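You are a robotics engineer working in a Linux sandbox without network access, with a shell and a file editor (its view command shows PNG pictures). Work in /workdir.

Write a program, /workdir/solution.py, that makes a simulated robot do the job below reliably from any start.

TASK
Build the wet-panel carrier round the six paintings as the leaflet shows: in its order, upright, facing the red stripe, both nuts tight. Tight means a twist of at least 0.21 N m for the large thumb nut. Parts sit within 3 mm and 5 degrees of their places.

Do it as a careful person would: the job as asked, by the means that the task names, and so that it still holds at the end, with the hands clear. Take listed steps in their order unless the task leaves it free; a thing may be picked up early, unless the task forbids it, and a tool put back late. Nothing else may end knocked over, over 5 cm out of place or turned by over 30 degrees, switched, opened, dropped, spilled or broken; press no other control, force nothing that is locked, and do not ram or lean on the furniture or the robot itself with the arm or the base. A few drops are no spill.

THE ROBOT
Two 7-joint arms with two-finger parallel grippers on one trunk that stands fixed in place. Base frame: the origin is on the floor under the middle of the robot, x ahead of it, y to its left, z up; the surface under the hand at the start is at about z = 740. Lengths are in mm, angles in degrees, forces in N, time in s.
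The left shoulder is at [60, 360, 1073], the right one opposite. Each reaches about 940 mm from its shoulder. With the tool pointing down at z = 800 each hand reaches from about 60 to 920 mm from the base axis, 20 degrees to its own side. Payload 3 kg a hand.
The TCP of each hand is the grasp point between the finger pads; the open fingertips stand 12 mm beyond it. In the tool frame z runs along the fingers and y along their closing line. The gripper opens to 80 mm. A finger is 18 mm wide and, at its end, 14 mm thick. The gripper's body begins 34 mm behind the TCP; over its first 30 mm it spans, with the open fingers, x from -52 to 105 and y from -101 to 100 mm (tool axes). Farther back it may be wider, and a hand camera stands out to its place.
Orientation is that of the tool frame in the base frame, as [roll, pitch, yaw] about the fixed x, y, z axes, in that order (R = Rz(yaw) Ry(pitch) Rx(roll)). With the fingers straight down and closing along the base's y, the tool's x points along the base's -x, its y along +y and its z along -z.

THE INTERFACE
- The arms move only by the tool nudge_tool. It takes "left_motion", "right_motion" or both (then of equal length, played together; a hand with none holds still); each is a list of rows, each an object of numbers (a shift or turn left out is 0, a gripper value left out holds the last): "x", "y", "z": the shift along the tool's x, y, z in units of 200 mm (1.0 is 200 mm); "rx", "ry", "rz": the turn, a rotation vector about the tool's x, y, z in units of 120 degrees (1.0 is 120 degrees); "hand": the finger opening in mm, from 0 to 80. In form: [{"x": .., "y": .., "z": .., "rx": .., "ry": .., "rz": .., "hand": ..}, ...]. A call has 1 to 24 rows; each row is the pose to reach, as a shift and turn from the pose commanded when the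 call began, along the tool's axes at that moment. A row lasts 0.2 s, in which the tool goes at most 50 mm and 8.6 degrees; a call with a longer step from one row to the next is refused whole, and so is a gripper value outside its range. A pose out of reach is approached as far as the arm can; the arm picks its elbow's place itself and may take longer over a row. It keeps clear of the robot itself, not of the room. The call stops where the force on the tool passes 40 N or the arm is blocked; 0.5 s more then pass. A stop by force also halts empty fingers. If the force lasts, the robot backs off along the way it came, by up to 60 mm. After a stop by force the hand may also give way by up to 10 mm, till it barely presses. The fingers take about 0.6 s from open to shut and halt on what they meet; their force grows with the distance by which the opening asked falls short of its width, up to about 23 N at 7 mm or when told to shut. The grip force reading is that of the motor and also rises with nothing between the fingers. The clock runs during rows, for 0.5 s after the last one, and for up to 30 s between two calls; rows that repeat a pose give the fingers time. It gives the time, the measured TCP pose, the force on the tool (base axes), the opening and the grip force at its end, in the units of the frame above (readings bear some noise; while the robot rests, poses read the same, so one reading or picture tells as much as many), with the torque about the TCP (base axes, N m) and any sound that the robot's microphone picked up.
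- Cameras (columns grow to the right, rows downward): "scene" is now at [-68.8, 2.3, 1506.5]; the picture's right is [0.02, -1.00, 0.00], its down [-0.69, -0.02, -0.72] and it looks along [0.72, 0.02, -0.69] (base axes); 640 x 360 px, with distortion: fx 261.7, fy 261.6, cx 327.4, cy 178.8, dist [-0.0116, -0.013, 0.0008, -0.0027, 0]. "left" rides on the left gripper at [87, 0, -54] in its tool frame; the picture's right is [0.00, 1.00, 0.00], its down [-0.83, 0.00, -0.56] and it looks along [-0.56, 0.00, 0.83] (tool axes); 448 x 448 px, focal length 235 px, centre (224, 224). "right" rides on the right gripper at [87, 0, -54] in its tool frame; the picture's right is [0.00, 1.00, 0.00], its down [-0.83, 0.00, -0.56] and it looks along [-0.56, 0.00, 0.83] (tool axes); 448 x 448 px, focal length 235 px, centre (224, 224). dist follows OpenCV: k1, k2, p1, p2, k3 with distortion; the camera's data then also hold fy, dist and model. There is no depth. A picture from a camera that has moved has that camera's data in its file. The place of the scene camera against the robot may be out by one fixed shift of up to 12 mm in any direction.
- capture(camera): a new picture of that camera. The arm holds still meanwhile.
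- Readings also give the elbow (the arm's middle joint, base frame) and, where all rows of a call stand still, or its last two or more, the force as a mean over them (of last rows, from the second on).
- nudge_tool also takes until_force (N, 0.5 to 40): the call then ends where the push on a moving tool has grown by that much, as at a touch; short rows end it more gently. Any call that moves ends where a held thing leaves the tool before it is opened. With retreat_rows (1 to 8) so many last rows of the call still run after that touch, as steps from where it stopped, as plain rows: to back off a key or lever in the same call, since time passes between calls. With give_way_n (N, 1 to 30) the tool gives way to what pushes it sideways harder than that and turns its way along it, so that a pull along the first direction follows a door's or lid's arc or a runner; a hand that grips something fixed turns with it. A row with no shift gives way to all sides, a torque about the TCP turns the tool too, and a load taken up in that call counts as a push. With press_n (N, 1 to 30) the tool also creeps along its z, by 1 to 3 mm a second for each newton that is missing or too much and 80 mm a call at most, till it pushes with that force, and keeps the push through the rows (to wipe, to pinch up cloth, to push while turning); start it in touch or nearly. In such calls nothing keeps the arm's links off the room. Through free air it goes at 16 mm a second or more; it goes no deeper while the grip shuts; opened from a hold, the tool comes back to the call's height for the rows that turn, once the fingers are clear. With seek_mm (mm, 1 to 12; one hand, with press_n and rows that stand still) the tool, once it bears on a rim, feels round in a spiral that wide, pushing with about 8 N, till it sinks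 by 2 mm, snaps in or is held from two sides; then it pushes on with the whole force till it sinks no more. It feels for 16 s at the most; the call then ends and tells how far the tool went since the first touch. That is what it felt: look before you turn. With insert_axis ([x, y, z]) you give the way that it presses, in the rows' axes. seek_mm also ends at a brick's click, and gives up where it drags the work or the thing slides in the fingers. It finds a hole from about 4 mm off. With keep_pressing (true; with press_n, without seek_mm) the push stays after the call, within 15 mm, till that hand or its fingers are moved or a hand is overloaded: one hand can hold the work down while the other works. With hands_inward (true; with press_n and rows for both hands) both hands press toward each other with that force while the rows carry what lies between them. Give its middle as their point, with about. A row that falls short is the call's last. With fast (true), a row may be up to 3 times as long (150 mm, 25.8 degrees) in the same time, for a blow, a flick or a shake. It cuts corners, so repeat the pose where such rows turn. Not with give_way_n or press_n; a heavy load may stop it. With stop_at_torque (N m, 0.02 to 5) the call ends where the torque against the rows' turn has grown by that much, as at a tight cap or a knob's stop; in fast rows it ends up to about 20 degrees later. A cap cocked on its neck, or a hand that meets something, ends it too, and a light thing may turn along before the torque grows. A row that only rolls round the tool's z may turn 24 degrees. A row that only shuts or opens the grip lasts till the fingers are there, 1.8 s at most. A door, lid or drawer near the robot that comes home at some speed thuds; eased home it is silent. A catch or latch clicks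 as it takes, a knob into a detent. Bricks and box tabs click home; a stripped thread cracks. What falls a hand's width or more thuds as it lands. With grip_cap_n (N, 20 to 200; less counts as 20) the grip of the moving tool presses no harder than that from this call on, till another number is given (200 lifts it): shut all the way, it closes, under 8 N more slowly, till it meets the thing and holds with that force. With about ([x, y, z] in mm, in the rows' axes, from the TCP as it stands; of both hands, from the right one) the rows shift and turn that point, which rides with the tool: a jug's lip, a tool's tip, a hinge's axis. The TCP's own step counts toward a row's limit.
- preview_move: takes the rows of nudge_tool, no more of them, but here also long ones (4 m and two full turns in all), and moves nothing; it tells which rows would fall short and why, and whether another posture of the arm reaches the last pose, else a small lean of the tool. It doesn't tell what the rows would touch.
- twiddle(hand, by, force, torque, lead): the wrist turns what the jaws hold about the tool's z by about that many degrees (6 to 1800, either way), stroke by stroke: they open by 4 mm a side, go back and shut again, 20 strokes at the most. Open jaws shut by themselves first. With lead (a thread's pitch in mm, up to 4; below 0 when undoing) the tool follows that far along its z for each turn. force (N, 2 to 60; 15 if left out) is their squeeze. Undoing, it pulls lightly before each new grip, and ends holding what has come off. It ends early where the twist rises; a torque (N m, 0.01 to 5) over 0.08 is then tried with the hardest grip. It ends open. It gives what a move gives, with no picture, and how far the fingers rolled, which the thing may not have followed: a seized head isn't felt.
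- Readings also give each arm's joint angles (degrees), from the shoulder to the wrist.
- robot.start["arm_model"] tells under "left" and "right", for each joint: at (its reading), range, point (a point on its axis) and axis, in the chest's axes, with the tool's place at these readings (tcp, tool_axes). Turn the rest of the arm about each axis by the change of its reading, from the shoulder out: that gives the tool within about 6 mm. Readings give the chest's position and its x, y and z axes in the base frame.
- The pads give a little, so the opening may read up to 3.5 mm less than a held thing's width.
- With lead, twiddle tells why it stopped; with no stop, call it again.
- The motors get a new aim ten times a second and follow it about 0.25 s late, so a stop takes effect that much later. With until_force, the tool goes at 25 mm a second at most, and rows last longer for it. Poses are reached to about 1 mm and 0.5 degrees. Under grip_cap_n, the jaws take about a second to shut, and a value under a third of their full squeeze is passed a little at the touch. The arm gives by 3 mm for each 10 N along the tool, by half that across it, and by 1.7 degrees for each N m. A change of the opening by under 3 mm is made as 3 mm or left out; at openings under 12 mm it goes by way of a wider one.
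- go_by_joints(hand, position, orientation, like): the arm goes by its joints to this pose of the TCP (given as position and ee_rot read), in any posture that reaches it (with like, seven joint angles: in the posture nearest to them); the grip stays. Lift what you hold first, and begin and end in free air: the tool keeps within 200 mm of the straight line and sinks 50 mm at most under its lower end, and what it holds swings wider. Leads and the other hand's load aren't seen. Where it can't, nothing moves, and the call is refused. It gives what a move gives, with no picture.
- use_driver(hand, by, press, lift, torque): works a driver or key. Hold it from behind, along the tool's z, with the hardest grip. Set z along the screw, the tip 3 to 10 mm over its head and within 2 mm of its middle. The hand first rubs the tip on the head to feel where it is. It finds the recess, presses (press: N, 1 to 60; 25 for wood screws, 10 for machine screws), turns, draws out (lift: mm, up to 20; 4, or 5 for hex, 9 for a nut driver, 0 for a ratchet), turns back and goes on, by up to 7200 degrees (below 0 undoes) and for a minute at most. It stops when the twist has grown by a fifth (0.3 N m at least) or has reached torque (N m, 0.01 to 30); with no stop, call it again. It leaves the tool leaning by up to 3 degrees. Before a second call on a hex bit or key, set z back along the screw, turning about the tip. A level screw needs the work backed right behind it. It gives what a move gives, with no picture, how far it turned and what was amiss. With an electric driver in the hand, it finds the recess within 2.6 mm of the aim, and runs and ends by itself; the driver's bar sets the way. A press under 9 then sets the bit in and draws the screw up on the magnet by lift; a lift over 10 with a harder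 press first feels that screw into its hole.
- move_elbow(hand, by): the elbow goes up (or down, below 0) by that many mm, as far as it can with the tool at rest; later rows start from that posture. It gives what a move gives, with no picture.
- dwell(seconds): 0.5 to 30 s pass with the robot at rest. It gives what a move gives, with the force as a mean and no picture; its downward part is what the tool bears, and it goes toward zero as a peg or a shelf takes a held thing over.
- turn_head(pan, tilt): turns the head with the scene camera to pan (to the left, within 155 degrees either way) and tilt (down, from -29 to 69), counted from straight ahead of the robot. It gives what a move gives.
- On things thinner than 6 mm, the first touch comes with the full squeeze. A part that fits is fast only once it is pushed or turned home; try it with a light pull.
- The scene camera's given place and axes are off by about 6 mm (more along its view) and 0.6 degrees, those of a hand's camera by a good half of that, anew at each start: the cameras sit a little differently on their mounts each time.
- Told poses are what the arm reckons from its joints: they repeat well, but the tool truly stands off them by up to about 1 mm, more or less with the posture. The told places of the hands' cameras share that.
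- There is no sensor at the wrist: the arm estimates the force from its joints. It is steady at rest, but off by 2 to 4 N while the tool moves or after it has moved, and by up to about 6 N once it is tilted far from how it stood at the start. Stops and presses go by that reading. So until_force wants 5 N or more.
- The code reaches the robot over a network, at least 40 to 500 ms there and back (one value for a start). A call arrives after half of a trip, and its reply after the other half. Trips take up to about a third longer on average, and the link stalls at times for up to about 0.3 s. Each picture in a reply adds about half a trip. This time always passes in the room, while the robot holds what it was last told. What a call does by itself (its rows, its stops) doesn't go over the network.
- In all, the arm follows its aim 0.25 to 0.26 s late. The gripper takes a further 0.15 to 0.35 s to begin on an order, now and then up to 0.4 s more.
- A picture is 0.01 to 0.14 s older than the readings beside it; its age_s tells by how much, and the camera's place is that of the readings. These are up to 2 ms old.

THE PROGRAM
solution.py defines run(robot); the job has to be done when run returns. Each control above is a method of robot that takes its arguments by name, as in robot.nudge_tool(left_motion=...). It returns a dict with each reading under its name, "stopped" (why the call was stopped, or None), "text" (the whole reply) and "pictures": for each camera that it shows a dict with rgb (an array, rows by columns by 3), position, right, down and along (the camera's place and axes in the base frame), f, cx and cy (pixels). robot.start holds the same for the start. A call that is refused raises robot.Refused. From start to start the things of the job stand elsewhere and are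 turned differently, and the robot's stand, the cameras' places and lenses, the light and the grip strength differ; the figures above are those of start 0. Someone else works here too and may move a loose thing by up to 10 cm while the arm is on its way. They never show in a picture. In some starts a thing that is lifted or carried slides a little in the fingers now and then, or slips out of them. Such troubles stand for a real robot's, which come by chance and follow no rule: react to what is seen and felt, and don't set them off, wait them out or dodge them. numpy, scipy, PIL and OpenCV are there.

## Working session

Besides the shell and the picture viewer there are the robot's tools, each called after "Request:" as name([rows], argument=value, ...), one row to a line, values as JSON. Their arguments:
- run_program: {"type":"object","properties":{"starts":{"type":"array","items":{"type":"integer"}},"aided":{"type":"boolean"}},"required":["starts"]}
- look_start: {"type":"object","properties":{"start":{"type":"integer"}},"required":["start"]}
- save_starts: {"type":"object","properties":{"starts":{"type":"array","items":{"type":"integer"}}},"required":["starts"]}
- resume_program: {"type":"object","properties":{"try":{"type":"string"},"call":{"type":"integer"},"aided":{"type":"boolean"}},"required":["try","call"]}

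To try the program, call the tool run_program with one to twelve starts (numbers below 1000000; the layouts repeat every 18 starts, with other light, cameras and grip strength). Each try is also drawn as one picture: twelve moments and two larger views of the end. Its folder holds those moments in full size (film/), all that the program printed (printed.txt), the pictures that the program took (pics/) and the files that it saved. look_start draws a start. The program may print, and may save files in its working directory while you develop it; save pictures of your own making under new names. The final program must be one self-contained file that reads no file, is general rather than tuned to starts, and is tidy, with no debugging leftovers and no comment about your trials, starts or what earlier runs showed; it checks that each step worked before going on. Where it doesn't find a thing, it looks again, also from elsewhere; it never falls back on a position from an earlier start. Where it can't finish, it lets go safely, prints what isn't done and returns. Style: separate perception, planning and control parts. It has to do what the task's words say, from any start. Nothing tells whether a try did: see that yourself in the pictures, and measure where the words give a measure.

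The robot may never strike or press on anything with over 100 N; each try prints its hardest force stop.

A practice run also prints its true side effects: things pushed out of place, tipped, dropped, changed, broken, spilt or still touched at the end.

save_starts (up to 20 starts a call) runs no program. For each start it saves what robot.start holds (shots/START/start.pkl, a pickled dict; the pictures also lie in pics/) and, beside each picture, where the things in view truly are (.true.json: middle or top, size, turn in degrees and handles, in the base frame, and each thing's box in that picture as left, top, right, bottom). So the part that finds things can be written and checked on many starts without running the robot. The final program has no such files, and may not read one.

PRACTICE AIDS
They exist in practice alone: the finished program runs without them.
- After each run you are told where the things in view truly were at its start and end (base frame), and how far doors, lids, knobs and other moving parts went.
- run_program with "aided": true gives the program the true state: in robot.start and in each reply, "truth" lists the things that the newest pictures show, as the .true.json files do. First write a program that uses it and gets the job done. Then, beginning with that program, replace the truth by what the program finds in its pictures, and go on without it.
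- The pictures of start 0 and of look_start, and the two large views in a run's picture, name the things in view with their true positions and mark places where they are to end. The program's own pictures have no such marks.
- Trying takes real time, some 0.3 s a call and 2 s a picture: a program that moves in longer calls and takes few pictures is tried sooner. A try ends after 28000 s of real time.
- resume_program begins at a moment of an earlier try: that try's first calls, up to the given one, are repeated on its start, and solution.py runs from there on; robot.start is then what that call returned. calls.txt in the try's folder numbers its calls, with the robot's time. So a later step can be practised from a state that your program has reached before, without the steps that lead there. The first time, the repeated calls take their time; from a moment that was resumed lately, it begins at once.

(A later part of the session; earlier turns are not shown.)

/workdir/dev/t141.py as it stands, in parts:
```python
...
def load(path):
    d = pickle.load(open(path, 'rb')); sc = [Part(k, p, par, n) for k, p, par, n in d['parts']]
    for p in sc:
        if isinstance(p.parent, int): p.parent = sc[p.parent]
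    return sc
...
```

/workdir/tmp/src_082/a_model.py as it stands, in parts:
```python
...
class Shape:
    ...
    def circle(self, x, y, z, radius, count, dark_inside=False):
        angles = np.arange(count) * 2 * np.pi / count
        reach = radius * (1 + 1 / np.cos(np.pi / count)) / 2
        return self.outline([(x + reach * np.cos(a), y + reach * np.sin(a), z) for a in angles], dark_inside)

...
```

Request:
run_program(starts=[258,259,260,261,262,263,264,265,266,267,268,269])

```text
start 258: the program ran to its end; ended at 1491 s after 852 calls; force stops 0; side effects: none; picture: runs/082_start258/film.png
truly, at the start (base frame, mm): carrier floor middle [642.0, 29.0, 816.0], turned 4.0 degrees; grooved end wall middle [632.0, 439.0, 805.0], turned -54.0 degrees; plywood guard middle [687.0, 234.0, 763.0], turned -100.0 degrees; grooved end wall middle [702.0, -440.0, 805.0], turned 100.0 degrees; plywood guard middle [472.0, -198.0, 763.0], turned -97.0 degrees; landscape painting middle [571.0, -209.0, 795.0], turned -97.0 degrees; landscape painting middle [727.0, 228.0, 795.0], turned -100.0 degrees; landscape painting middle [631.0, -216.0, 795.0], turned -97.0 degrees; landscape painting middle [845.0, 208.0, 795.0], turned -100.0 degrees; landscape painting middle [512.0, -202.0, 795.0], turned -97.0 degrees; landscape painting middle [786.0, 218.0, 795.0], turned -100.0 degrees; clamping bar middle [450.0, 63.0, 746.0], turned -91.0 degrees; carrying handle middle [511.0, 276.0, 767.0], turned 93.0 degrees; large thumb nut middle [583.0, -368.0, 747.0], turned 123.0 degrees; large thumb nut middle [814.0, -307.0, 747.0], turned -82.0 degrees; slotted drying block middle [552.0, -207.0, 750.0], turned -97.0 degrees
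truly, at the end (base frame, mm): carrier floor middle [640.0, 9.0, 816.0], turned -7.0 degrees; grooved end wall middle [717.0, 0.0, 804.0], turned 173.0 degrees; grooved end wall middle [563.0, 19.0, 804.0], turned -7.0 degrees; landscape painting middle [645.0, 54.0, 805.0], turned -7.0 degrees; landscape painting middle [643.0, 36.0, 805.0], turned -7.0 degrees; landscape painting middle [637.0, -18.0, 805.0], turned -7.0 degrees; landscape painting middle [634.0, -36.0, 805.0], turned -7.0 degrees; clamping bar middle [640.0, 8.0, 865.0], turned 173.0 degrees; carrying handle middle [639.0, 8.0, 898.0], turned -7.0 degrees; large thumb nut middle [740.0, -4.0, 884.0], turned -110.0 degrees; large thumb nut middle [540.0, 21.0, 884.0], turned 128.0 degrees
The carrier is built and both nuts are tight.

start 259: the program ran to its end; ended at 1653 s after 973 calls; force stops 0; side effects: none; picture: runs/082_start259/film.png
truly, at the start (base frame, mm): carrier floor middle [737.0, 54.0, 816.0], turned -173.0 degrees; grooved end wall middle [713.0, 529.0, 805.0], turned -89.0 degrees; plywood guard middle [730.0, 319.0, 763.0], turned -59.0 degrees; grooved end wall middle [661.0, -354.0, 805.0], turned 111.0 degrees; plywood guard middle [681.0, -185.0, 763.0], turned -90.0 degrees; landscape painting middle [781.0, -184.0, 795.0], turned -90.0 degrees; landscape painting middle [764.0, 339.0, 795.0], turned -59.0 degrees; landscape painting middle [841.0, -184.0, 795.0], turned -90.0 degrees; landscape painting middle [867.0, 401.0, 795.0], turned -59.0 degrees; landscape painting middle [721.0, -184.0, 795.0], turned -90.0 degrees; landscape painting middle [816.0, 370.0, 795.0], turned -59.0 degrees; clamping bar middle [560.0, 100.0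, 746.0], turned -90.0 degrees; carrying handle middle [497.0, 198.0, 767.0], turned 95.0 degrees; large thumb nut middle [577.0, -146.0, 747.0], turned 17.0 degrees; large thumb nut middle [492.0, -283.0, 747.0], turned -7.0 degrees; mortised block middle [661.0, -354.0, 748.0], turned -69.0 degrees
truly, at the end (base frame, mm): carrier floor middle [656.0, 26.0, 816.0], turned -173.0 degrees; grooved end wall middle [733.0, 36.0, 804.0], turned -173.0 degrees; grooved end wall middle [579.0, 16.0, 804.0], turned 7.0 degrees; landscape painting middle [661.0, -19.0, 805.0], turned -173.0 degrees; landscape painting middle [659.0, -1.0, 805.0], turned -173.0 degrees; landscape painting middle [653.0, 53.0, 805.0], turned -173.0 degrees; landscape painting middle [650.0, 70.0, 805.0], turned -173.0 degrees; clamping bar middle [656.0, 26.0, 865.0], turned 7.0 degrees; carrying handle middle [655.0, 27.0, 898.0], turned -173.0 degrees; large thumb nut middle [756.0, 39.0, 884.0], turned 67.0 degrees; large thumb nut middle [556.0, 13.0, 884.0], turned -115.0 degrees
Trouble: the fingers missed the nut
The carrier is built and both nuts are tight.

start 260: the program ran to its end; ended at 1658 s after 910 calls; force stops 0; side effects: none; picture: runs/082_start260/film.png
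truly, at the start (base frame, mm): carrier floor middle [798.0, 53.0, 816.0], turned -175.0 degrees; grooved end wall middle [734.0, 507.0, 805.0], turned -107.0 degrees; plywood guard middle [684.0, 339.0, 763.0], turned -94.0 degrees; grooved end wall middle [706.0, -345.0, 805.0], turned 65.0 degrees; plywood guard middle [729.0, -156.0, 763.0], turned -88.0 degrees; landscape painting middle [829.0, -152.0, 795.0], turned -88.0 degrees; landscape painting middle [724.0, 336.0, 795.0], turned -94.0 degrees; landscape painting middle [889.0, -150.0, 795.0], turned -88.0 degrees; landscape painting middle [844.0, 327.0, 795.0], turned -94.0 degrees; landscape painting middle [769.0, -154.0, 795.0], turned -88.0 degrees; landscape painting middle [784.0, 332.0, 795.0], turned -94.0 degrees; clamping bar middle [563.0, 143.0, 746.0], turned -106.0 degrees; carrying handle middle [583.0, 481.0, 767.0], turned 88.0 degrees; large thumb nut middle [469.0, 74.0, 747.0], turned -99.0 degrees; large thumb nut middle [511.0, -41.0, 747.0], turned -62.0 degrees; slotted drying block middle [764.0, 333.0, 750.0], turned -94.0 degrees
truly, at the end (base frame, mm): carrier floor middle [695.0, 57.0, 816.0], turned -163.0 degrees; grooved end wall middle [770.0, 80.0, 804.0], turned -163.0 degrees; plywood guard middle [677.0, 117.0, 773.0], turned -163.0 degrees; grooved end wall middle [621.0, 34.0, 804.0], turned 17.0 degrees; landscape painting middle [708.0, 14.0, 805.0], turned -163.0 degrees; landscape painting middle [702.0, 31.0, 805.0], turned -163.0 degrees; landscape painting middle [687.0, 83.0, 805.0], turned -163.0 degrees; landscape painting middle [681.0, 100.0, 805.0], turned -163.0 degrees; clamping bar middle [695.0, 57.0, 865.0], turned 17.0 degrees; carrying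 handle middle [696.0, 57.0, 898.0], turned -163.0 degrees; large thumb nut middle [792.0, 86.0, 884.0], turned 60.0 degrees; large thumb nut middle [599.0, 27.0, 884.0], turned -161.0 degrees
The carrier is built and both nuts are tight.

start 261: the program ran to its end; ended at 1617 s after 1034 calls; force stops 0; side effects: none; picture: runs/082_start261/film.png
truly, at the start (base frame, mm): carrier floor middle [662.0, 31.0, 816.0], turned -91.0 degrees; grooved end wall middle [565.0, 448.0, 805.0], turned -97.0 degrees; plywood guard middle [529.0, 310.0, 763.0], turned -102.0 degrees; grooved end wall middle [575.0, -429.0, 805.0], turned 72.0 degrees; plywood guard middle [564.0, -289.0, 763.0], turned -77.0 degrees; landscape painting middle [661.0, -267.0, 795.0], turned -77.0 degrees; landscape painting middle [568.0, 301.0, 795.0], turned -102.0 degrees; landscape painting middle [720.0, -253.0, 795.0], turned -77.0 degrees; landscape painting middle [685.0, 276.0, 795.0], turned -102.0 degrees; landscape painting middle [603.0, -280.0, 795.0], turned -77.0 degrees; landscape painting middle [627.0, 289.0, 795.0], turned -102.0 degrees; clamping bar middle [491.0, -45.0, 746.0], turned 111.0 degrees; carrying handle middle [453.0, 239.0, 767.0], turned -88.0 degrees; large thumb nut middle [478.0, -205.0, 747.0], turned 178.0 degrees; large thumb nut middle [776.0, -386.0, 747.0], turned -111.0 degrees; slotted drying block middle [607.0, 293.0, 750.0], turned -102.0 degrees
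truly, at the end (base frame, mm): carrier floor middle [662.0, 31.0, 816.0], turned -91.0 degrees; grooved end wall middle [664.0, 109.0, 804.0], turned -91.0 degrees; grooved end wall middle [661.0, -47.0, 804.0], turned 89.0 degrees; plywood guard middle [599.0, 33.0, 773.0], turned -91.0 degrees; landscape painting middle [707.0, 30.0, 805.0], turned -91.0 degrees; landscape painting middle [689.0, 31.0, 805.0], turned -91.0 degrees; landscape painting middle [672.0, 31.0, 805.0], turned -91.0 degrees; landscape painting middle [653.0, 31.0, 805.0], turned -91.0 degrees; landscape painting middle [635.0, 31.0, 805.0], turned -92.0 degrees; landscape painting middle [617.0, 32.0, 805.0], turned -91.0 degrees; clamping bar middle [491.0, -45.0, 746.0], turned 111.0 degrees; carrying handle middle [453.0, 239.0, 767.0], turned -88.0 degrees; large thumb nut middle [478.0, -205.0, 747.0], turned 178.0 degrees; large thumb nut middle [776.0, -386.0, 747.0], turned -111.0 degrees
Trouble: the bar has been moved
Trouble: the bar has been moved
Trouble: the bar has been moved
Trouble: the right hand was stopped on its way
Trouble: the fingers missed the bar
Trouble: the fingers missed the bar
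Trouble: the fingers missed the bar
Trouble: the bar isn't where it was
Trouble: the bar isn't where it was
Trouble: the bar isn't where it was
Not done: bar, handle, nut, tightening the nuts

start 262: the program ran to its end; ended at 1912 s after 900 calls; force stops 0; side effects: none; picture: runs/082_start262/film.png
truly, at the start (base frame, mm): carrier floor middle [782.0, 219.0, 816.0], turned -83.0 degrees; grooved end wall middle [719.0, 607.0, 805.0], turned -92.0 degrees; plywood guard middle [647.0, 478.0, 763.0], turned -88.0 degrees; grooved end wall middle [882.0, -231.0, 805.0], turned 78.0 degrees; plywood guard middle [627.0, -95.0, 763.0], turned -79.0 degrees; landscape painting middle [725.0, -75.0, 795.0], turned -79.0 degrees; landscape painting middle [687.0, 480.0, 795.0], turned -88.0 degrees; landscape painting middle [784.0, -63.0, 795.0], turned -79.0 degrees; landscape painting middle [807.0, 484.0, 795.0], turned -88.0 degrees; landscape painting middle [666.0, -87.0, 795.0], turned -79.0 degrees; landscape painting middle [747.0, 482.0, 795.0], turned -88.0 degrees; clamping bar middle [609.0, 197.0, 746.0], turned -92.0 degrees; carrying handle middle [572.0, 450.0, 767.0], turned -103.0 degrees; large thumb nut middle [535.0, 273.0, 747.0], turned 49.0 degrees; large thumb nut middle [538.0, 207.0, 747.0], turned -26.0 degrees; slotted drying block middle [727.0, 481.0, 750.0], turned -88.0 degrees
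truly, at the end (base frame, mm): carrier floor middle [639.0, 143.0, 816.0], turned -122.0 degrees; grooved end wall middle [680.0, 209.0, 804.0], turned -122.0 degrees; grooved end wall middle [598.0, 77.0, 804.0], turned 58.0 degrees; plywood guard middle [586.0, 177.0, 773.0], turned -122.0 degrees; landscape painting middle [678.0, 119.0, 805.0], turned -122.0 degrees; landscape painting middle [663.0, 129.0, 805.0], turned -122.0 degrees; landscape painting middle [632.0, 148.0, 805.0], turned -122.0 degrees; landscape painting middle [616.0, 157.0, 805.0], turned -122.0 degrees; landscape painting middle [601.0, 166.0, 805.0], turned -122.0 degrees; clamping bar middle [639.0, 143.0, 865.0], turned -122.0 degrees; carrying handle middle [639.0, 143.0, 898.0], turned 58.0 degrees; large thumb nut middle [585.0, 57.0, 884.0], turned 49.0 degrees; large thumb nut middle [693.0, 229.0, 884.0], turned 145.0 degrees
The carrier is built and both nuts are tight.

start 263: the program ran to its end; ended at 1830 s after 859 calls; force stops 0; side effects: none; picture: runs/082_start263/film.png
truly, at the start (base frame, mm): carrier floor middle [709.0, 200.0, 816.0], turned -117.0 degrees; grooved end wall middle [747.0, 634.0, 805.0], turned -86.0 degrees; plywood guard middle [552.0, 476.0, 763.0], turned -86.0 degrees; grooved end wall middle [672.0, -232.0, 805.0], turned 78.0 degrees; plywood guard middle [665.0, -66.0, 763.0], turned -105.0 degrees; landscape painting middle [761.0, -92.0, 795.0], turned -105.0 degrees; landscape painting middle [592.0, 479.0, 795.0], turned -86.0 degrees; landscape painting middle [819.0, -108.0, 795.0], turned -105.0 degrees; landscape painting middle [712.0, 488.0, 795.0], turned -86.0 degrees; landscape painting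 middle [703.0, -77.0, 795.0], turned -105.0 degrees; landscape painting middle [652.0, 483.0, 795.0], turned -86.0 degrees; clamping bar middle [527.0, 147.0, 746.0], turned -97.0 degrees; carrying handle middle [435.0, 486.0, 767.0], turned -99.0 degrees; large thumb nut middle [451.0, -9.0, 747.0], turned -138.0 degrees; large thumb nut middle [454.0, 165.0, 747.0], turned -14.0 degrees; slotted drying block middle [632.0, 482.0, 750.0], turned -86.0 degrees
truly, at the end (base frame, mm): carrier floor middle [603.0, 148.0, 816.0], turned -118.0 degrees; grooved end wall middle [640.0, 217.0, 804.0], turned -118.0 degrees; grooved end wall middle [567.0, 80.0, 804.0], turned 62.0 degrees; plywood guard middle [547.0, 178.0, 773.0], turned -118.0 degrees; landscape painting middle [642.0, 127.0, 805.0], turned -118.0 degrees; landscape painting middle [627.0, 136.0, 805.0], turned -118.0 degrees; landscape painting middle [595.0, 152.0, 805.0], turned -118.0 degrees; landscape painting middle [579.0, 162.0, 805.0], turned -118.0 degrees; landscape painting middle [563.0, 169.0, 805.0], turned -118.0 degrees; clamping bar middle [604.0, 149.0, 865.0], turned 61.0 degrees; carrying handle middle [604.0, 149.0, 898.0], turned 61.0 degrees; large thumb nut middle [556.0, 59.0, 884.0], turned 175.0 degrees; large thumb nut middle [651.0, 237.0, 884.0], turned 161.0 degrees
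Trouble: the nut isn't where it was
The carrier is built and both nuts are tight.

start 264: the program ran to its end; ended at 1670 s after 999 calls; force stops 0; side effects: none; picture: runs/082_start264/film.png
truly, at the start (base frame, mm): carrier floor middle [762.0, 163.0, 816.0], turned 175.0 degrees; grooved end wall middle [717.0, 547.0, 805.0], turned -102.0 degrees; plywood guard middle [625.0, 393.0, 763.0], turned -90.0 degrees; grooved end wall middle [701.0, -353.0, 805.0], turned 94.0 degrees; plywood guard middle [700.0, -119.0, 763.0], turned -96.0 degrees; landscape painting middle [799.0, -131.0, 795.0], turned -96.0 degrees; landscape painting middle [665.0, 393.0, 795.0], turned -90.0 degrees; landscape painting middle [859.0, -137.0, 795.0], turned -96.0 degrees; landscape painting middle [785.0, 393.0, 795.0], turned -90.0 degrees; landscape painting middle [740.0, -124.0, 795.0], turned -96.0 degrees; landscape painting middle [725.0, 393.0, 795.0], turned -90.0 degrees; clamping bar middle [564.0, 64.0, 746.0], turned 94.0 degrees; carrying handle middle [513.0, 368.0, 767.0], turned -96.0 degrees; large thumb nut middle [810.0, -283.0, 747.0], turned -125.0 degrees; large thumb nut middle [635.0, -33.0, 747.0], turned 6.0 degrees; slotted drying block middle [779.0, -128.0, 750.0], turned -96.0 degrees
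truly, at the end (base frame, mm): carrier floor middle [640.0, 115.0, 816.0], turned -172.0 degrees; grooved end wall middle [717.0, 126.0, 804.0], turned -172.0 degrees; plywood guard middle [649.0, 53.0, 773.0], turned -172.0 degrees; grooved end wall middle [563.0, 105.0, 804.0], turned 8.0 degrees; plywood guard middle [631.0, 178.0, 773.0], turned -172.0 degrees; landscape painting middle [645.0, 71.0, 805.0], turned -172.0 degrees; landscape painting middle [643.0, 88.0, 805.0], turned -172.0 degrees; landscape painting middle [635.0, 143.0, 805.0], turned -172.0 degrees; landscape painting middle [633.0, 160.0, 805.0], turned -172.0 degrees; clamping bar middle [640.0, 116.0, 865.0], turned -172.0 degrees; carrying handle middle [640.0, 116.0, 898.0], turned 8.0 degrees; large thumb nut middle [540.0, 102.0, 884.0], turned 109.0 degrees; large thumb nut middle [740.0, 129.0, 884.0], turned -37.0 degrees
The carrier is built and both nuts are tight.

start 265: the program ran to its end; ended at 1493 s after 838 calls; force stops 0; side effects: none; picture: runs/082_start265/film.png
truly, at the start (base frame, mm): carrier floor middle [695.0, 55.0, 816.0], turned 101.0 degrees; grooved end wall middle [568.0, 471.0, 805.0], turned -82.0 degrees; plywood guard middle [565.0, 274.0, 763.0], turned -68.0 degrees; grooved end wall middle [575.0, -396.0, 805.0], turned 73.0 degrees; plywood guard middle [513.0, -172.0, 763.0], turned -100.0 degrees; landscape painting middle [612.0, -189.0, 795.0], turned -100.0 degrees; landscape painting middle [602.0, 289.0, 795.0], turned -68.0 degrees; landscape painting middle [671.0, -199.0, 795.0], turned -100.0 degrees; landscape painting middle [713.0, 334.0, 795.0], turned -68.0 degrees; landscape painting middle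 [552.0, -178.0, 795.0], turned -100.0 degrees; landscape painting middle [658.0, 311.0, 795.0], turned -68.0 degrees; clamping bar middle [430.0, -267.0, 746.0], turned 89.0 degrees; carrying handle middle [429.0, 349.0, 767.0], turned -99.0 degrees; large thumb nut middle [379.0, 103.0, 747.0], turned 23.0 degrees; large thumb nut middle [447.0, 26.0, 747.0], turned 95.0 degrees; slotted drying block middle [592.0, -185.0, 750.0], turned -100.0 degrees
truly, at the end (base frame, mm): carrier floor middle [690.0, 58.0, 816.0], turned 102.0 degrees; grooved end wall middle [674.0, 135.0, 804.0], turned -78.0 degrees; grooved end wall middle [706.0, -18.0, 804.0], turned 102.0 degrees; plywood guard middle [628.0, 45.0, 773.0], turned 102.0 degrees; landscape painting middle [646.0, 49.0, 805.0], turned 102.0 degrees; landscape painting middle [663.0, 53.0, 805.0], turned 102.0 degrees; landscape painting middle [681.0, 56.0, 805.0], turned 102.0 degrees; landscape painting middle [733.0, 68.0, 805.0], turned 102.0 degrees; clamping bar middle [690.0, 58.0, 865.0], turned 102.0 degrees; carrying handle middle [691.0, 58.0, 898.0], turned -78.0 degrees; large thumb nut middle [710.0, -41.0, 884.0], turned 72.0 degrees; large thumb nut middle [669.0, 157.0, 884.0], turned -105.0 degrees
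The carrier is built and both nuts are tight.

start 266: the program ran to its end; ended at 1594 s after 860 calls; force stops 0; side effects: none; picture: runs/082_start266/film.png
truly, at the start (base frame, mm): carrier floor middle [635.0, 73.0, 816.0], turned 17.0 degrees; grooved end wall middle [658.0, 480.0, 805.0], turned -117.0 degrees; plywood guard middle [551.0, 292.0, 763.0], turned -86.0 degrees; grooved end wall middle [698.0, -296.0, 805.0], turned 77.0 degrees; plywood guard middle [645.0, -169.0, 763.0], turned -83.0 degrees; landscape painting middle [744.0, -157.0, 795.0], turned -83.0 degrees; landscape painting middle [591.0, 295.0, 795.0], turned -86.0 degrees; landscape painting middle [803.0, -149.0, 795.0], turned -83.0 degrees; landscape painting middle [711.0, 304.0, 795.0], turned -86.0 degrees; landscape painting middle [684.0, -164.0, 795.0], turned -83.0 degrees; landscape painting middle [651.0, 299.0, 795.0], turned -86.0 degrees; clamping bar middle [443.0, 107.0, 746.0], turned -97.0 degrees; carrying handle middle [431.0, 361.0, 767.0], turned -57.0 degrees; large thumb nut middle [657.0, -420.0, 747.0], turned -39.0 degrees; large thumb nut middle [474.0, -209.0, 747.0], turned 61.0 degrees; slotted drying block middle [631.0, 298.0, 750.0], turned -86.0 degrees
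truly, at the end (base frame, mm): carrier floor middle [655.0, 74.0, 816.0], turned 15.0 degrees; grooved end wall middle [730.0, 94.0, 804.0], turned -165.0 degrees; grooved end wall middle [580.0, 54.0, 804.0], turned 15.0 degrees; landscape painting middle [643.0, 118.0, 805.0], turned 15.0 degrees; landscape painting middle [648.0, 100.0, 805.0], turned 15.0 degrees; landscape painting middle [661.0, 48.0, 805.0], turned 15.0 degrees; landscape painting middle [666.0, 30.0, 805.0], turned 15.0 degrees; clamping bar middle [655.0, 74.0, 865.0], turned -165.0 degrees; carrying handle middle [655.0, 74.0, 898.0], turned -165.0 degrees; large thumb nut middle [557.0, 49.0, 884.0], turned -92.0 degrees; large thumb nut middle [753.0, 100.0, 884.0], turned 149.0 degrees
Trouble: the left hand was stopped on its way
The carrier is built and both nuts are tight.

start 267: the program ran to its end; ended at 1573 s after 812 calls; force stops 0; side effects: none; picture: runs/082_start267/film.png
truly, at the start (base frame, mm): carrier floor middle [639.0, 237.0, 816.0], turned 12.0 degrees; grooved end wall middle [708.0, 619.0, 805.0], turned -85.0 degrees; plywood guard middle [574.0, 455.0, 763.0], turned -88.0 degrees; grooved end wall middle [671.0, -220.0, 805.0], turned 96.0 degrees; plywood guard middle [559.0, -96.0, 763.0], turned -91.0 degrees; landscape painting middle [659.0, -97.0, 795.0], turned -91.0 degrees; landscape painting middle [614.0, 457.0, 795.0], turned -88.0 degrees; landscape painting middle [719.0, -97.0, 795.0], turned -91.0 degrees; landscape painting middle [734.0, 460.0, 795.0], turned -88.0 degrees; landscape painting middle [599.0, -96.0, 795.0], turned -91.0 degrees; landscape painting middle [674.0, 458.0, 795.0], turned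 -88.0 degrees; clamping bar middle [435.0, 245.0, 746.0], turned 80.0 degrees; carrying handle middle [461.0, 542.0, 767.0], turned 111.0 degrees; large thumb nut middle [475.0, -88.0, 747.0], turned -112.0 degrees; large thumb nut middle [495.0, -242.0, 747.0], turned -27.0 degrees; slotted drying block middle [654.0, 458.0, 750.0], turned -88.0 degrees
truly, at the end (base frame, mm): carrier floor middle [618.0, 161.0, 816.0], turned 37.0 degrees; grooved end wall middle [680.0, 207.0, 804.0], turned -143.0 degrees; plywood guard middle [580.0, 211.0, 773.0], turned 37.0 degrees; grooved end wall middle [556.0, 114.0, 804.0], turned 37.0 degrees; landscape painting middle [591.0, 196.0, 805.0], turned 37.0 degrees; landscape painting middle [602.0, 182.0, 805.0], turned 37.0 degrees; landscape painting middle [635.0, 139.0, 805.0], turned 37.0 degrees; landscape painting middle [646.0, 125.0, 805.0], turned 37.0 degrees; clamping bar middle [618.0, 161.0, 865.0], turned 37.0 degrees; carrying handle middle [618.0, 161.0, 898.0], turned 37.0 degrees; large thumb nut middle [699.0, 222.0, 884.0], turned -32.0 degrees; large thumb nut middle [537.0, 100.0, 884.0], turned -57.0 degrees
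The carrier is built and both nuts are tight.

start 268: the program ran to its end; ended at 1765 s after 799 calls; force stops 0; side effects: none; picture: runs/082_start268/film.png
truly, at the start (base frame, mm): carrier floor middle [634.0, 46.0, 816.0], turned 61.0 degrees; grooved end wall middle [661.0, 486.0, 805.0], turned -111.0 degrees; plywood guard middle [443.0, 289.0, 763.0], turned -81.0 degrees; grooved end wall middle [573.0, -381.0, 805.0], turned 102.0 degrees; plywood guard middle [483.0, -195.0, 763.0], turned -91.0 degrees; landscape painting middle [583.0, -197.0, 795.0], turned -91.0 degrees; landscape painting middle [482.0, 295.0, 795.0], turned -81.0 degrees; landscape painting middle [643.0, -198.0, 795.0], turned -91.0 degrees; landscape painting middle [601.0, 315.0, 795.0], turned -81.0 degrees; landscape painting middle [523.0, -195.0, 795.0], turned -91.0 degrees; landscape painting middle [541.0, 305.0, 795.0], turned -81.0 degrees; clamping bar middle [384.0, -154.0, 746.0], turned -73.0 degrees; carrying handle middle [358.0, 224.0, 767.0], turned 75.0 degrees; large thumb nut middle [422.0, -309.0, 747.0], turned -121.0 degrees; large thumb nut middle [537.0, -313.0, 747.0], turned 87.0 degrees; slotted drying block middle [522.0, 302.0, 750.0], turned -81.0 degrees
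truly, at the end (base frame, mm): carrier floor middle [624.0, 50.0, 816.0], turned 60.0 degrees; grooved end wall middle [663.0, 117.0, 804.0], turned -120.0 degrees; grooved end wall middle [585.0, -18.0, 804.0], turned 60.0 degrees; plywood guard middle [570.0, 82.0, 773.0], turned 60.0 degrees; landscape painting middle [585.0, 73.0, 805.0], turned 60.0 degrees; landscape painting middle [601.0, 64.0, 805.0], turned 60.0 degrees; landscape painting middle [616.0, 55.0, 805.0], turned 60.0 degrees; landscape painting middle [648.0, 36.0, 805.0], turned 60.0 degrees; landscape painting middle [664.0, 28.0, 805.0], turned 60.0 degrees; clamping bar middle [625.0, 50.0, 865.0], turned -120.0 degrees; carrying handle middle [623.0, 51.0, 898.0], turned 60.0 degrees; large thumb nut middle [674.0, 137.0, 884.0], turned -62.0 degrees; large thumb nut middle [573.0, -37.0, 884.0], turned 57.0 degrees
The carrier is built and both nuts are tight.

start 269: the program ran to its end; ended at 1797 s after 867 calls; force stops 0; side effects: none; picture: runs/082_start269/film.png
truly, at the start (base frame, mm): carrier floor middle [711.0, 80.0, 816.0], turned -143.0 degrees; grooved end wall middle [751.0, 508.0, 805.0], turned -112.0 degrees; plywood guard middle [605.0, 380.0, 763.0], turned -106.0 degrees; grooved end wall middle [615.0, -327.0, 805.0], turned 86.0 degrees; plywood guard middle [615.0, -180.0, 763.0], turned -91.0 degrees; landscape painting middle [715.0, -182.0, 795.0], turned -91.0 degrees; landscape painting middle [644.0, 369.0, 795.0], turned -106.0 degrees; landscape painting middle [775.0, -183.0, 795.0], turned -91.0 degrees; landscape painting middle [759.0, 335.0, 795.0], turned -106.0 degrees; landscape painting middle [655.0,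 -181.0, 795.0], turned -91.0 degrees; landscape painting middle [701.0, 352.0, 795.0], turned -106.0 degrees; clamping bar middle [501.0, 82.0, 746.0], turned -83.0 degrees; carrying handle middle [496.0, 377.0, 767.0], turned -111.0 degrees; large thumb nut middle [422.0, 180.0, 747.0], turned -18.0 degrees; large thumb nut middle [514.0, -84.0, 747.0], turned 77.0 degrees; slotted drying block middle [695.0, -182.0, 750.0], turned -91.0 degrees
truly, at the end (base frame, mm): carrier floor middle [686.0, 59.0, 816.0], turned -143.0 degrees; grooved end wall middle [749.0, 106.0, 804.0], turned -143.0 degrees; plywood guard middle [649.0, 110.0, 773.0], turned -143.0 degrees; grooved end wall middle [624.0, 13.0, 804.0], turned 37.0 degrees; landscape painting middle [714.0, 23.0, 805.0], turned -143.0 degrees; landscape painting middle [702.0, 37.0, 805.0], turned -143.0 degrees; landscape painting middle [671.0, 81.0, 805.0], turned -143.0 degrees; landscape painting middle [660.0, 96.0, 805.0], turned -143.0 degrees; clamping bar middle [686.0, 59.0, 865.0], turned 36.0 degrees; carrying handle middle [686.0, 59.0, 898.0], turned 37.0 degrees; large thumb nut middle [767.0, 119.0, 884.0], turned 136.0 degrees; large thumb nut middle [605.0, -1.0, 884.0], turned -2.0 degrees
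The carrier is built and both nuts are tight.
```

```bash
cd /workdir; ls runs/082_start261; ls runs/082_start261/pics | wc -l; sed -n '590,720p' runs/082_start261/calls.txt | awk '{printf "%s:%s:%s ", $1,$2,substr($4,1,5)}'; echo; ls runs/082_start261/pics | grep png | tail -95 | tr '\n' ' '
```

```text
calls.txt
film
film.png
pics
printed.txt
solution.py
414
590:884.0:go_by 591:884.8:nudge 592:885.9:dwell 593:886.0:captu 594:888.3:go_by 595:889.8:nudge 596:890.9:dwell 597:891.0:captu 598:893.6:go_by 599:894.4:nudge 600:895.5:dwell 601:895.7:captu 602:898.3:go_by 603:899.1:nudge 604:900.2:dwell 605:900.3:captu 606:903.1:go_by 607:904.0:nudge 608:905.0:dwell 609:905.2:captu 610:938.1:go_by 611:939.7:nudge 612:940.8:dwell 613:940.9:captu 614:943.5:nudge 615:945.5:nudge 616:946.7:nudge 617:948.5:nudge 618:949.7:dwell 619:949.8:captu 620:951.8:nudge 621:953.9:go_by 622:954.9:nudge 623:956.0:dwell 624:956.1:captu 625:957.7:nudge 626:962.0:nudge 627:962.9:nudge 628:964.2:nudge 629:965.2:nudge 630:966.2:nudge 631:967.3:dwell 632:967.4:captu 633:968.7:nudge 634:969.5:nudge 635:970.4:nudge 636:971.2:nudge 637:972.0:nudge 638:973.8:nudge 639:976.6:nudge 640:977.7:dwell 641:977.8:captu 642:983.0:nudge 643:984.2:nudge 644:985.6:nudge 645:986.7:dwell 646:986.9:captu 647:989.9:go_by 648:992.6:go_by 649:993.4:nudge 650:995.7:go_by 651:997.1:nudge 652:998.2:dwell 653:998.4:captu 654:1000.9:nudge 655:1002.9:nudge 656:1004.1:nudge 657:1005.9:nudge 658:1007.0:dwell 659:1007.2:captu 660:1009.2:nudge 661:1011.5:go_by 662:1013.3:nudge 663:1014.4:dwell 664:1014.5:captu 665:1016.0:nudge 666:1020.4:nudge 667:1021.2:nudge 668:1022.5:nudge 669:1023.5:nudge 670:1024.3:nudge 671:1025.4:dwell 672:1025.5:captu 673:1026.8:nudge 674:1028.6:nudge 675:1031.4:nudge 676:1032.5:dwell 677:1032.7:captu 678:1037.3:nudge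 679:1038.9:nudge 680:1040.1:nudge 681:1041.2:dwell 682:1041.3:captu 683:1044.5:go_by 684:1045.3:nudge 685:1048.9:go_by 686:1050.5:nudge 687:1051.6:dwell 688:1051.7:captu 689:1057.5:nudge 690:1059.3:nudge 691:1061.3:nudge 692:1063.1:nudge 693:1064.1:nudge 694:1065.4:nudge 695:1067.2:nudge 696:1068.2:nudge 697:1071.1:go_by 698:1071.9:nudge 699:1074.3:go_by 700:1076.7:nudge 701:1077.8:dwell 702:1077.9:captu 703:1080.1:go_by 704:1080.9:nudge 705:1082.0:dwell 706:1082.1:captu 707:1083.8:go_by 708:1084.6:nudge 709:1085.7:dwell 710:1085.8:captu 711:1088.4:go_by 712:1089.2:nudge 713:1090.3:dwell 714:1090.5:captu 715:1093.0:go_by 716:1093.9:nudge 717:1095.0:dwell 718:1095.1:captu 719:1097.9:go_by 720:1098.7:nudge 
523_left.png 528_left.png 535_right.png 544_left.png 548_left.png 552_left.png 556_left.png 560_left.png 565_left.png 571_right.png 575_right.png 579_right.png 583_right.png 587_right.png 591_right.png 596_right.png 602_right.png 612_left.png 616_left.png 620_left.png 624_left.png 629_left.png 633_left.png 639_right.png 643_right.png 647_right.png 651_right.png 655_right.png 659_right.png 664_right.png 670_right.png 675_right.png 683_right.png 692_right.png 697_right.png 705_left.png 711_left.png 716_left.png 724_left.png 729_left.png 734_left.png 741_right.png 755_left.png 759_left.png 763_left.png 767_left.png 771_left.png 776_left.png 782_right.png 786_right.png 790_right.png 794_right.png 798_right.png 802_right.png 806_right.png 820_left.png 824_left.png 828_left.png 832_left.png 836_left.png 840_left.png 846_right.png 850_right.png 854_right.png 858_right.png 863_right.png 867_right.png 871_right.png 884_left.png 888_left.png 892_left.png 896_left.png 901_left.png 905_left.png 911_right.png 915_right.png 919_right.png 923_right.png 927_right.png 931_right.png 936_right.png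 940_right.png 944_right.png 948_right.png 956_left.png 960_left.png 964_left.png 968_left.png 972_left.png 976_left.png 982_right.png 986_right.png 991_right.png 995_right.png 999_right.png 
```

View /workdir/runs/082_start261/film.png

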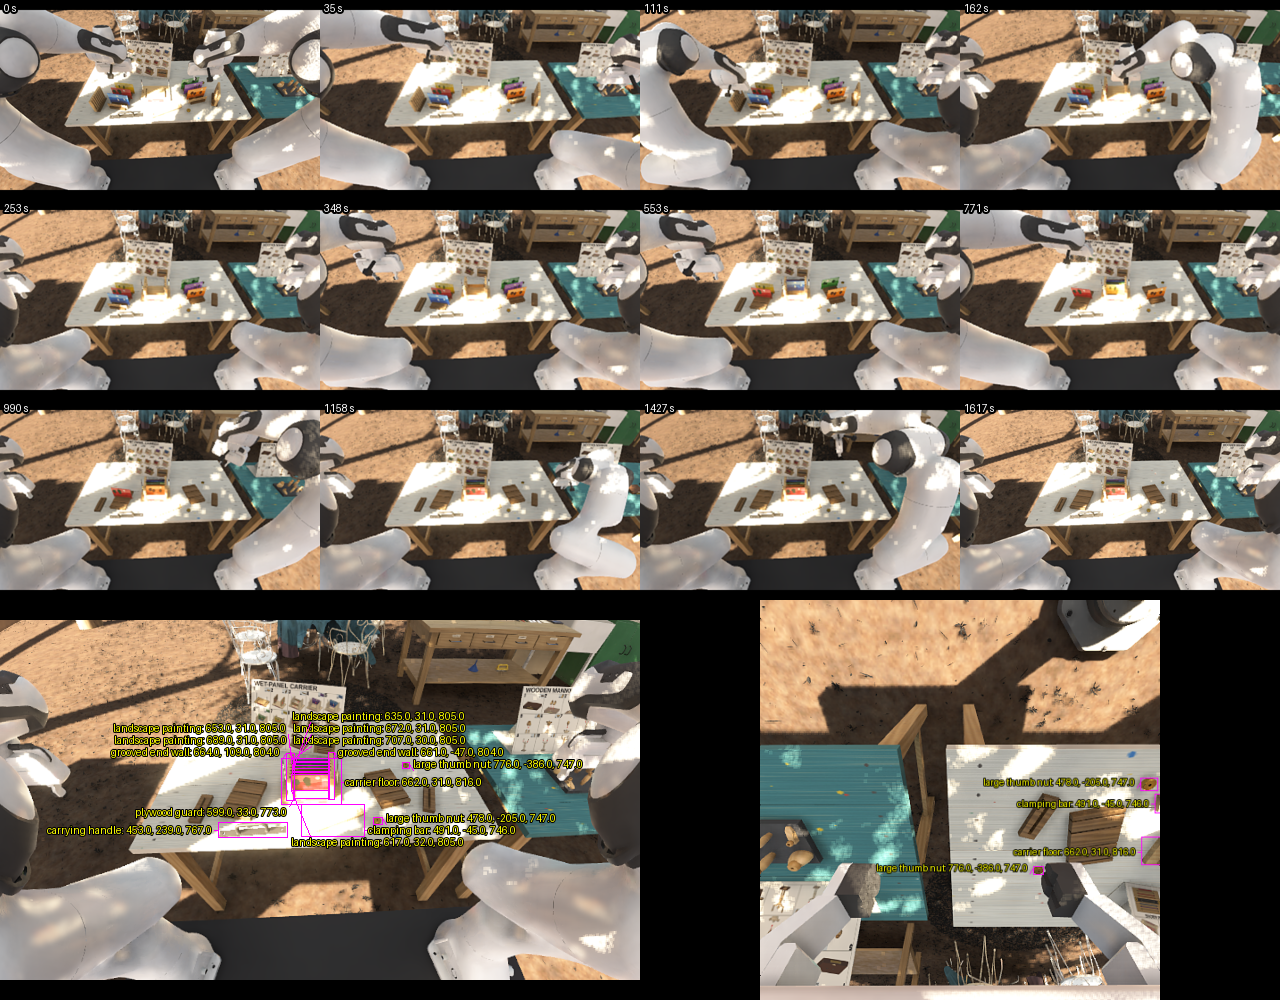

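```bash
cd /workdir; python - <<'E'
import cv2, numpy as np, json, glob
d='runs/082_start261/pics/'
names=sorted(glob.glob(d+'*.png'))
print([n.split('/')[-1] for n in names[:16]])
sel=[names[i] for i in (6,7,8,12,13,14)]+[d+n for n in ('741_right.png','806_right.png','936_right.png')]
P=np.array([491,-45,746.])
ims=[]
for n in sel:
    im=cv2.imread(n); j=json.load(open(n[:-4]+'.json'))
    R=np.array([j['right'],j['down'],j['along']]); 
    for s in (-1,1):
        for t in (-1,1):
            p=P+s*115*np.array([np.cos(np.radians(111)),np.sin(np.radians(111)),0])+t*15*np.array([-np.sin(np.radians(111)),np.cos(np.radians(111)),0])
            q=R@(p-j['position']); u=q[:2]/q[2]*j['f']+[j['cx'],j['cy']]
            if q[2]>0: cv2.circle(im,tuple(int(x) for x in u),2,(0,0,255),-1)
    cv2.putText(im,n.split('/')[-1],(5,15),0,0.5,(0,0,255),1)
    ims.append(cv2.resize(im,(448,448)))
cv2.imwrite('tmp/m1.png',np.vstack([np.hstack(ims[i:i+3]) for i in (0,3,6)]))
E
```

```text
['000_left.png', '000_right.png', '000_scene.png', '007_left.png', '012_left.png', '017_left.png', '022_left.png', '027_left.png', '032_left.png', '039_right.png', '044_right.png', '048_right.png', '053_right.png', '058_right.png', '063_right.png', '071_left.png']
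```

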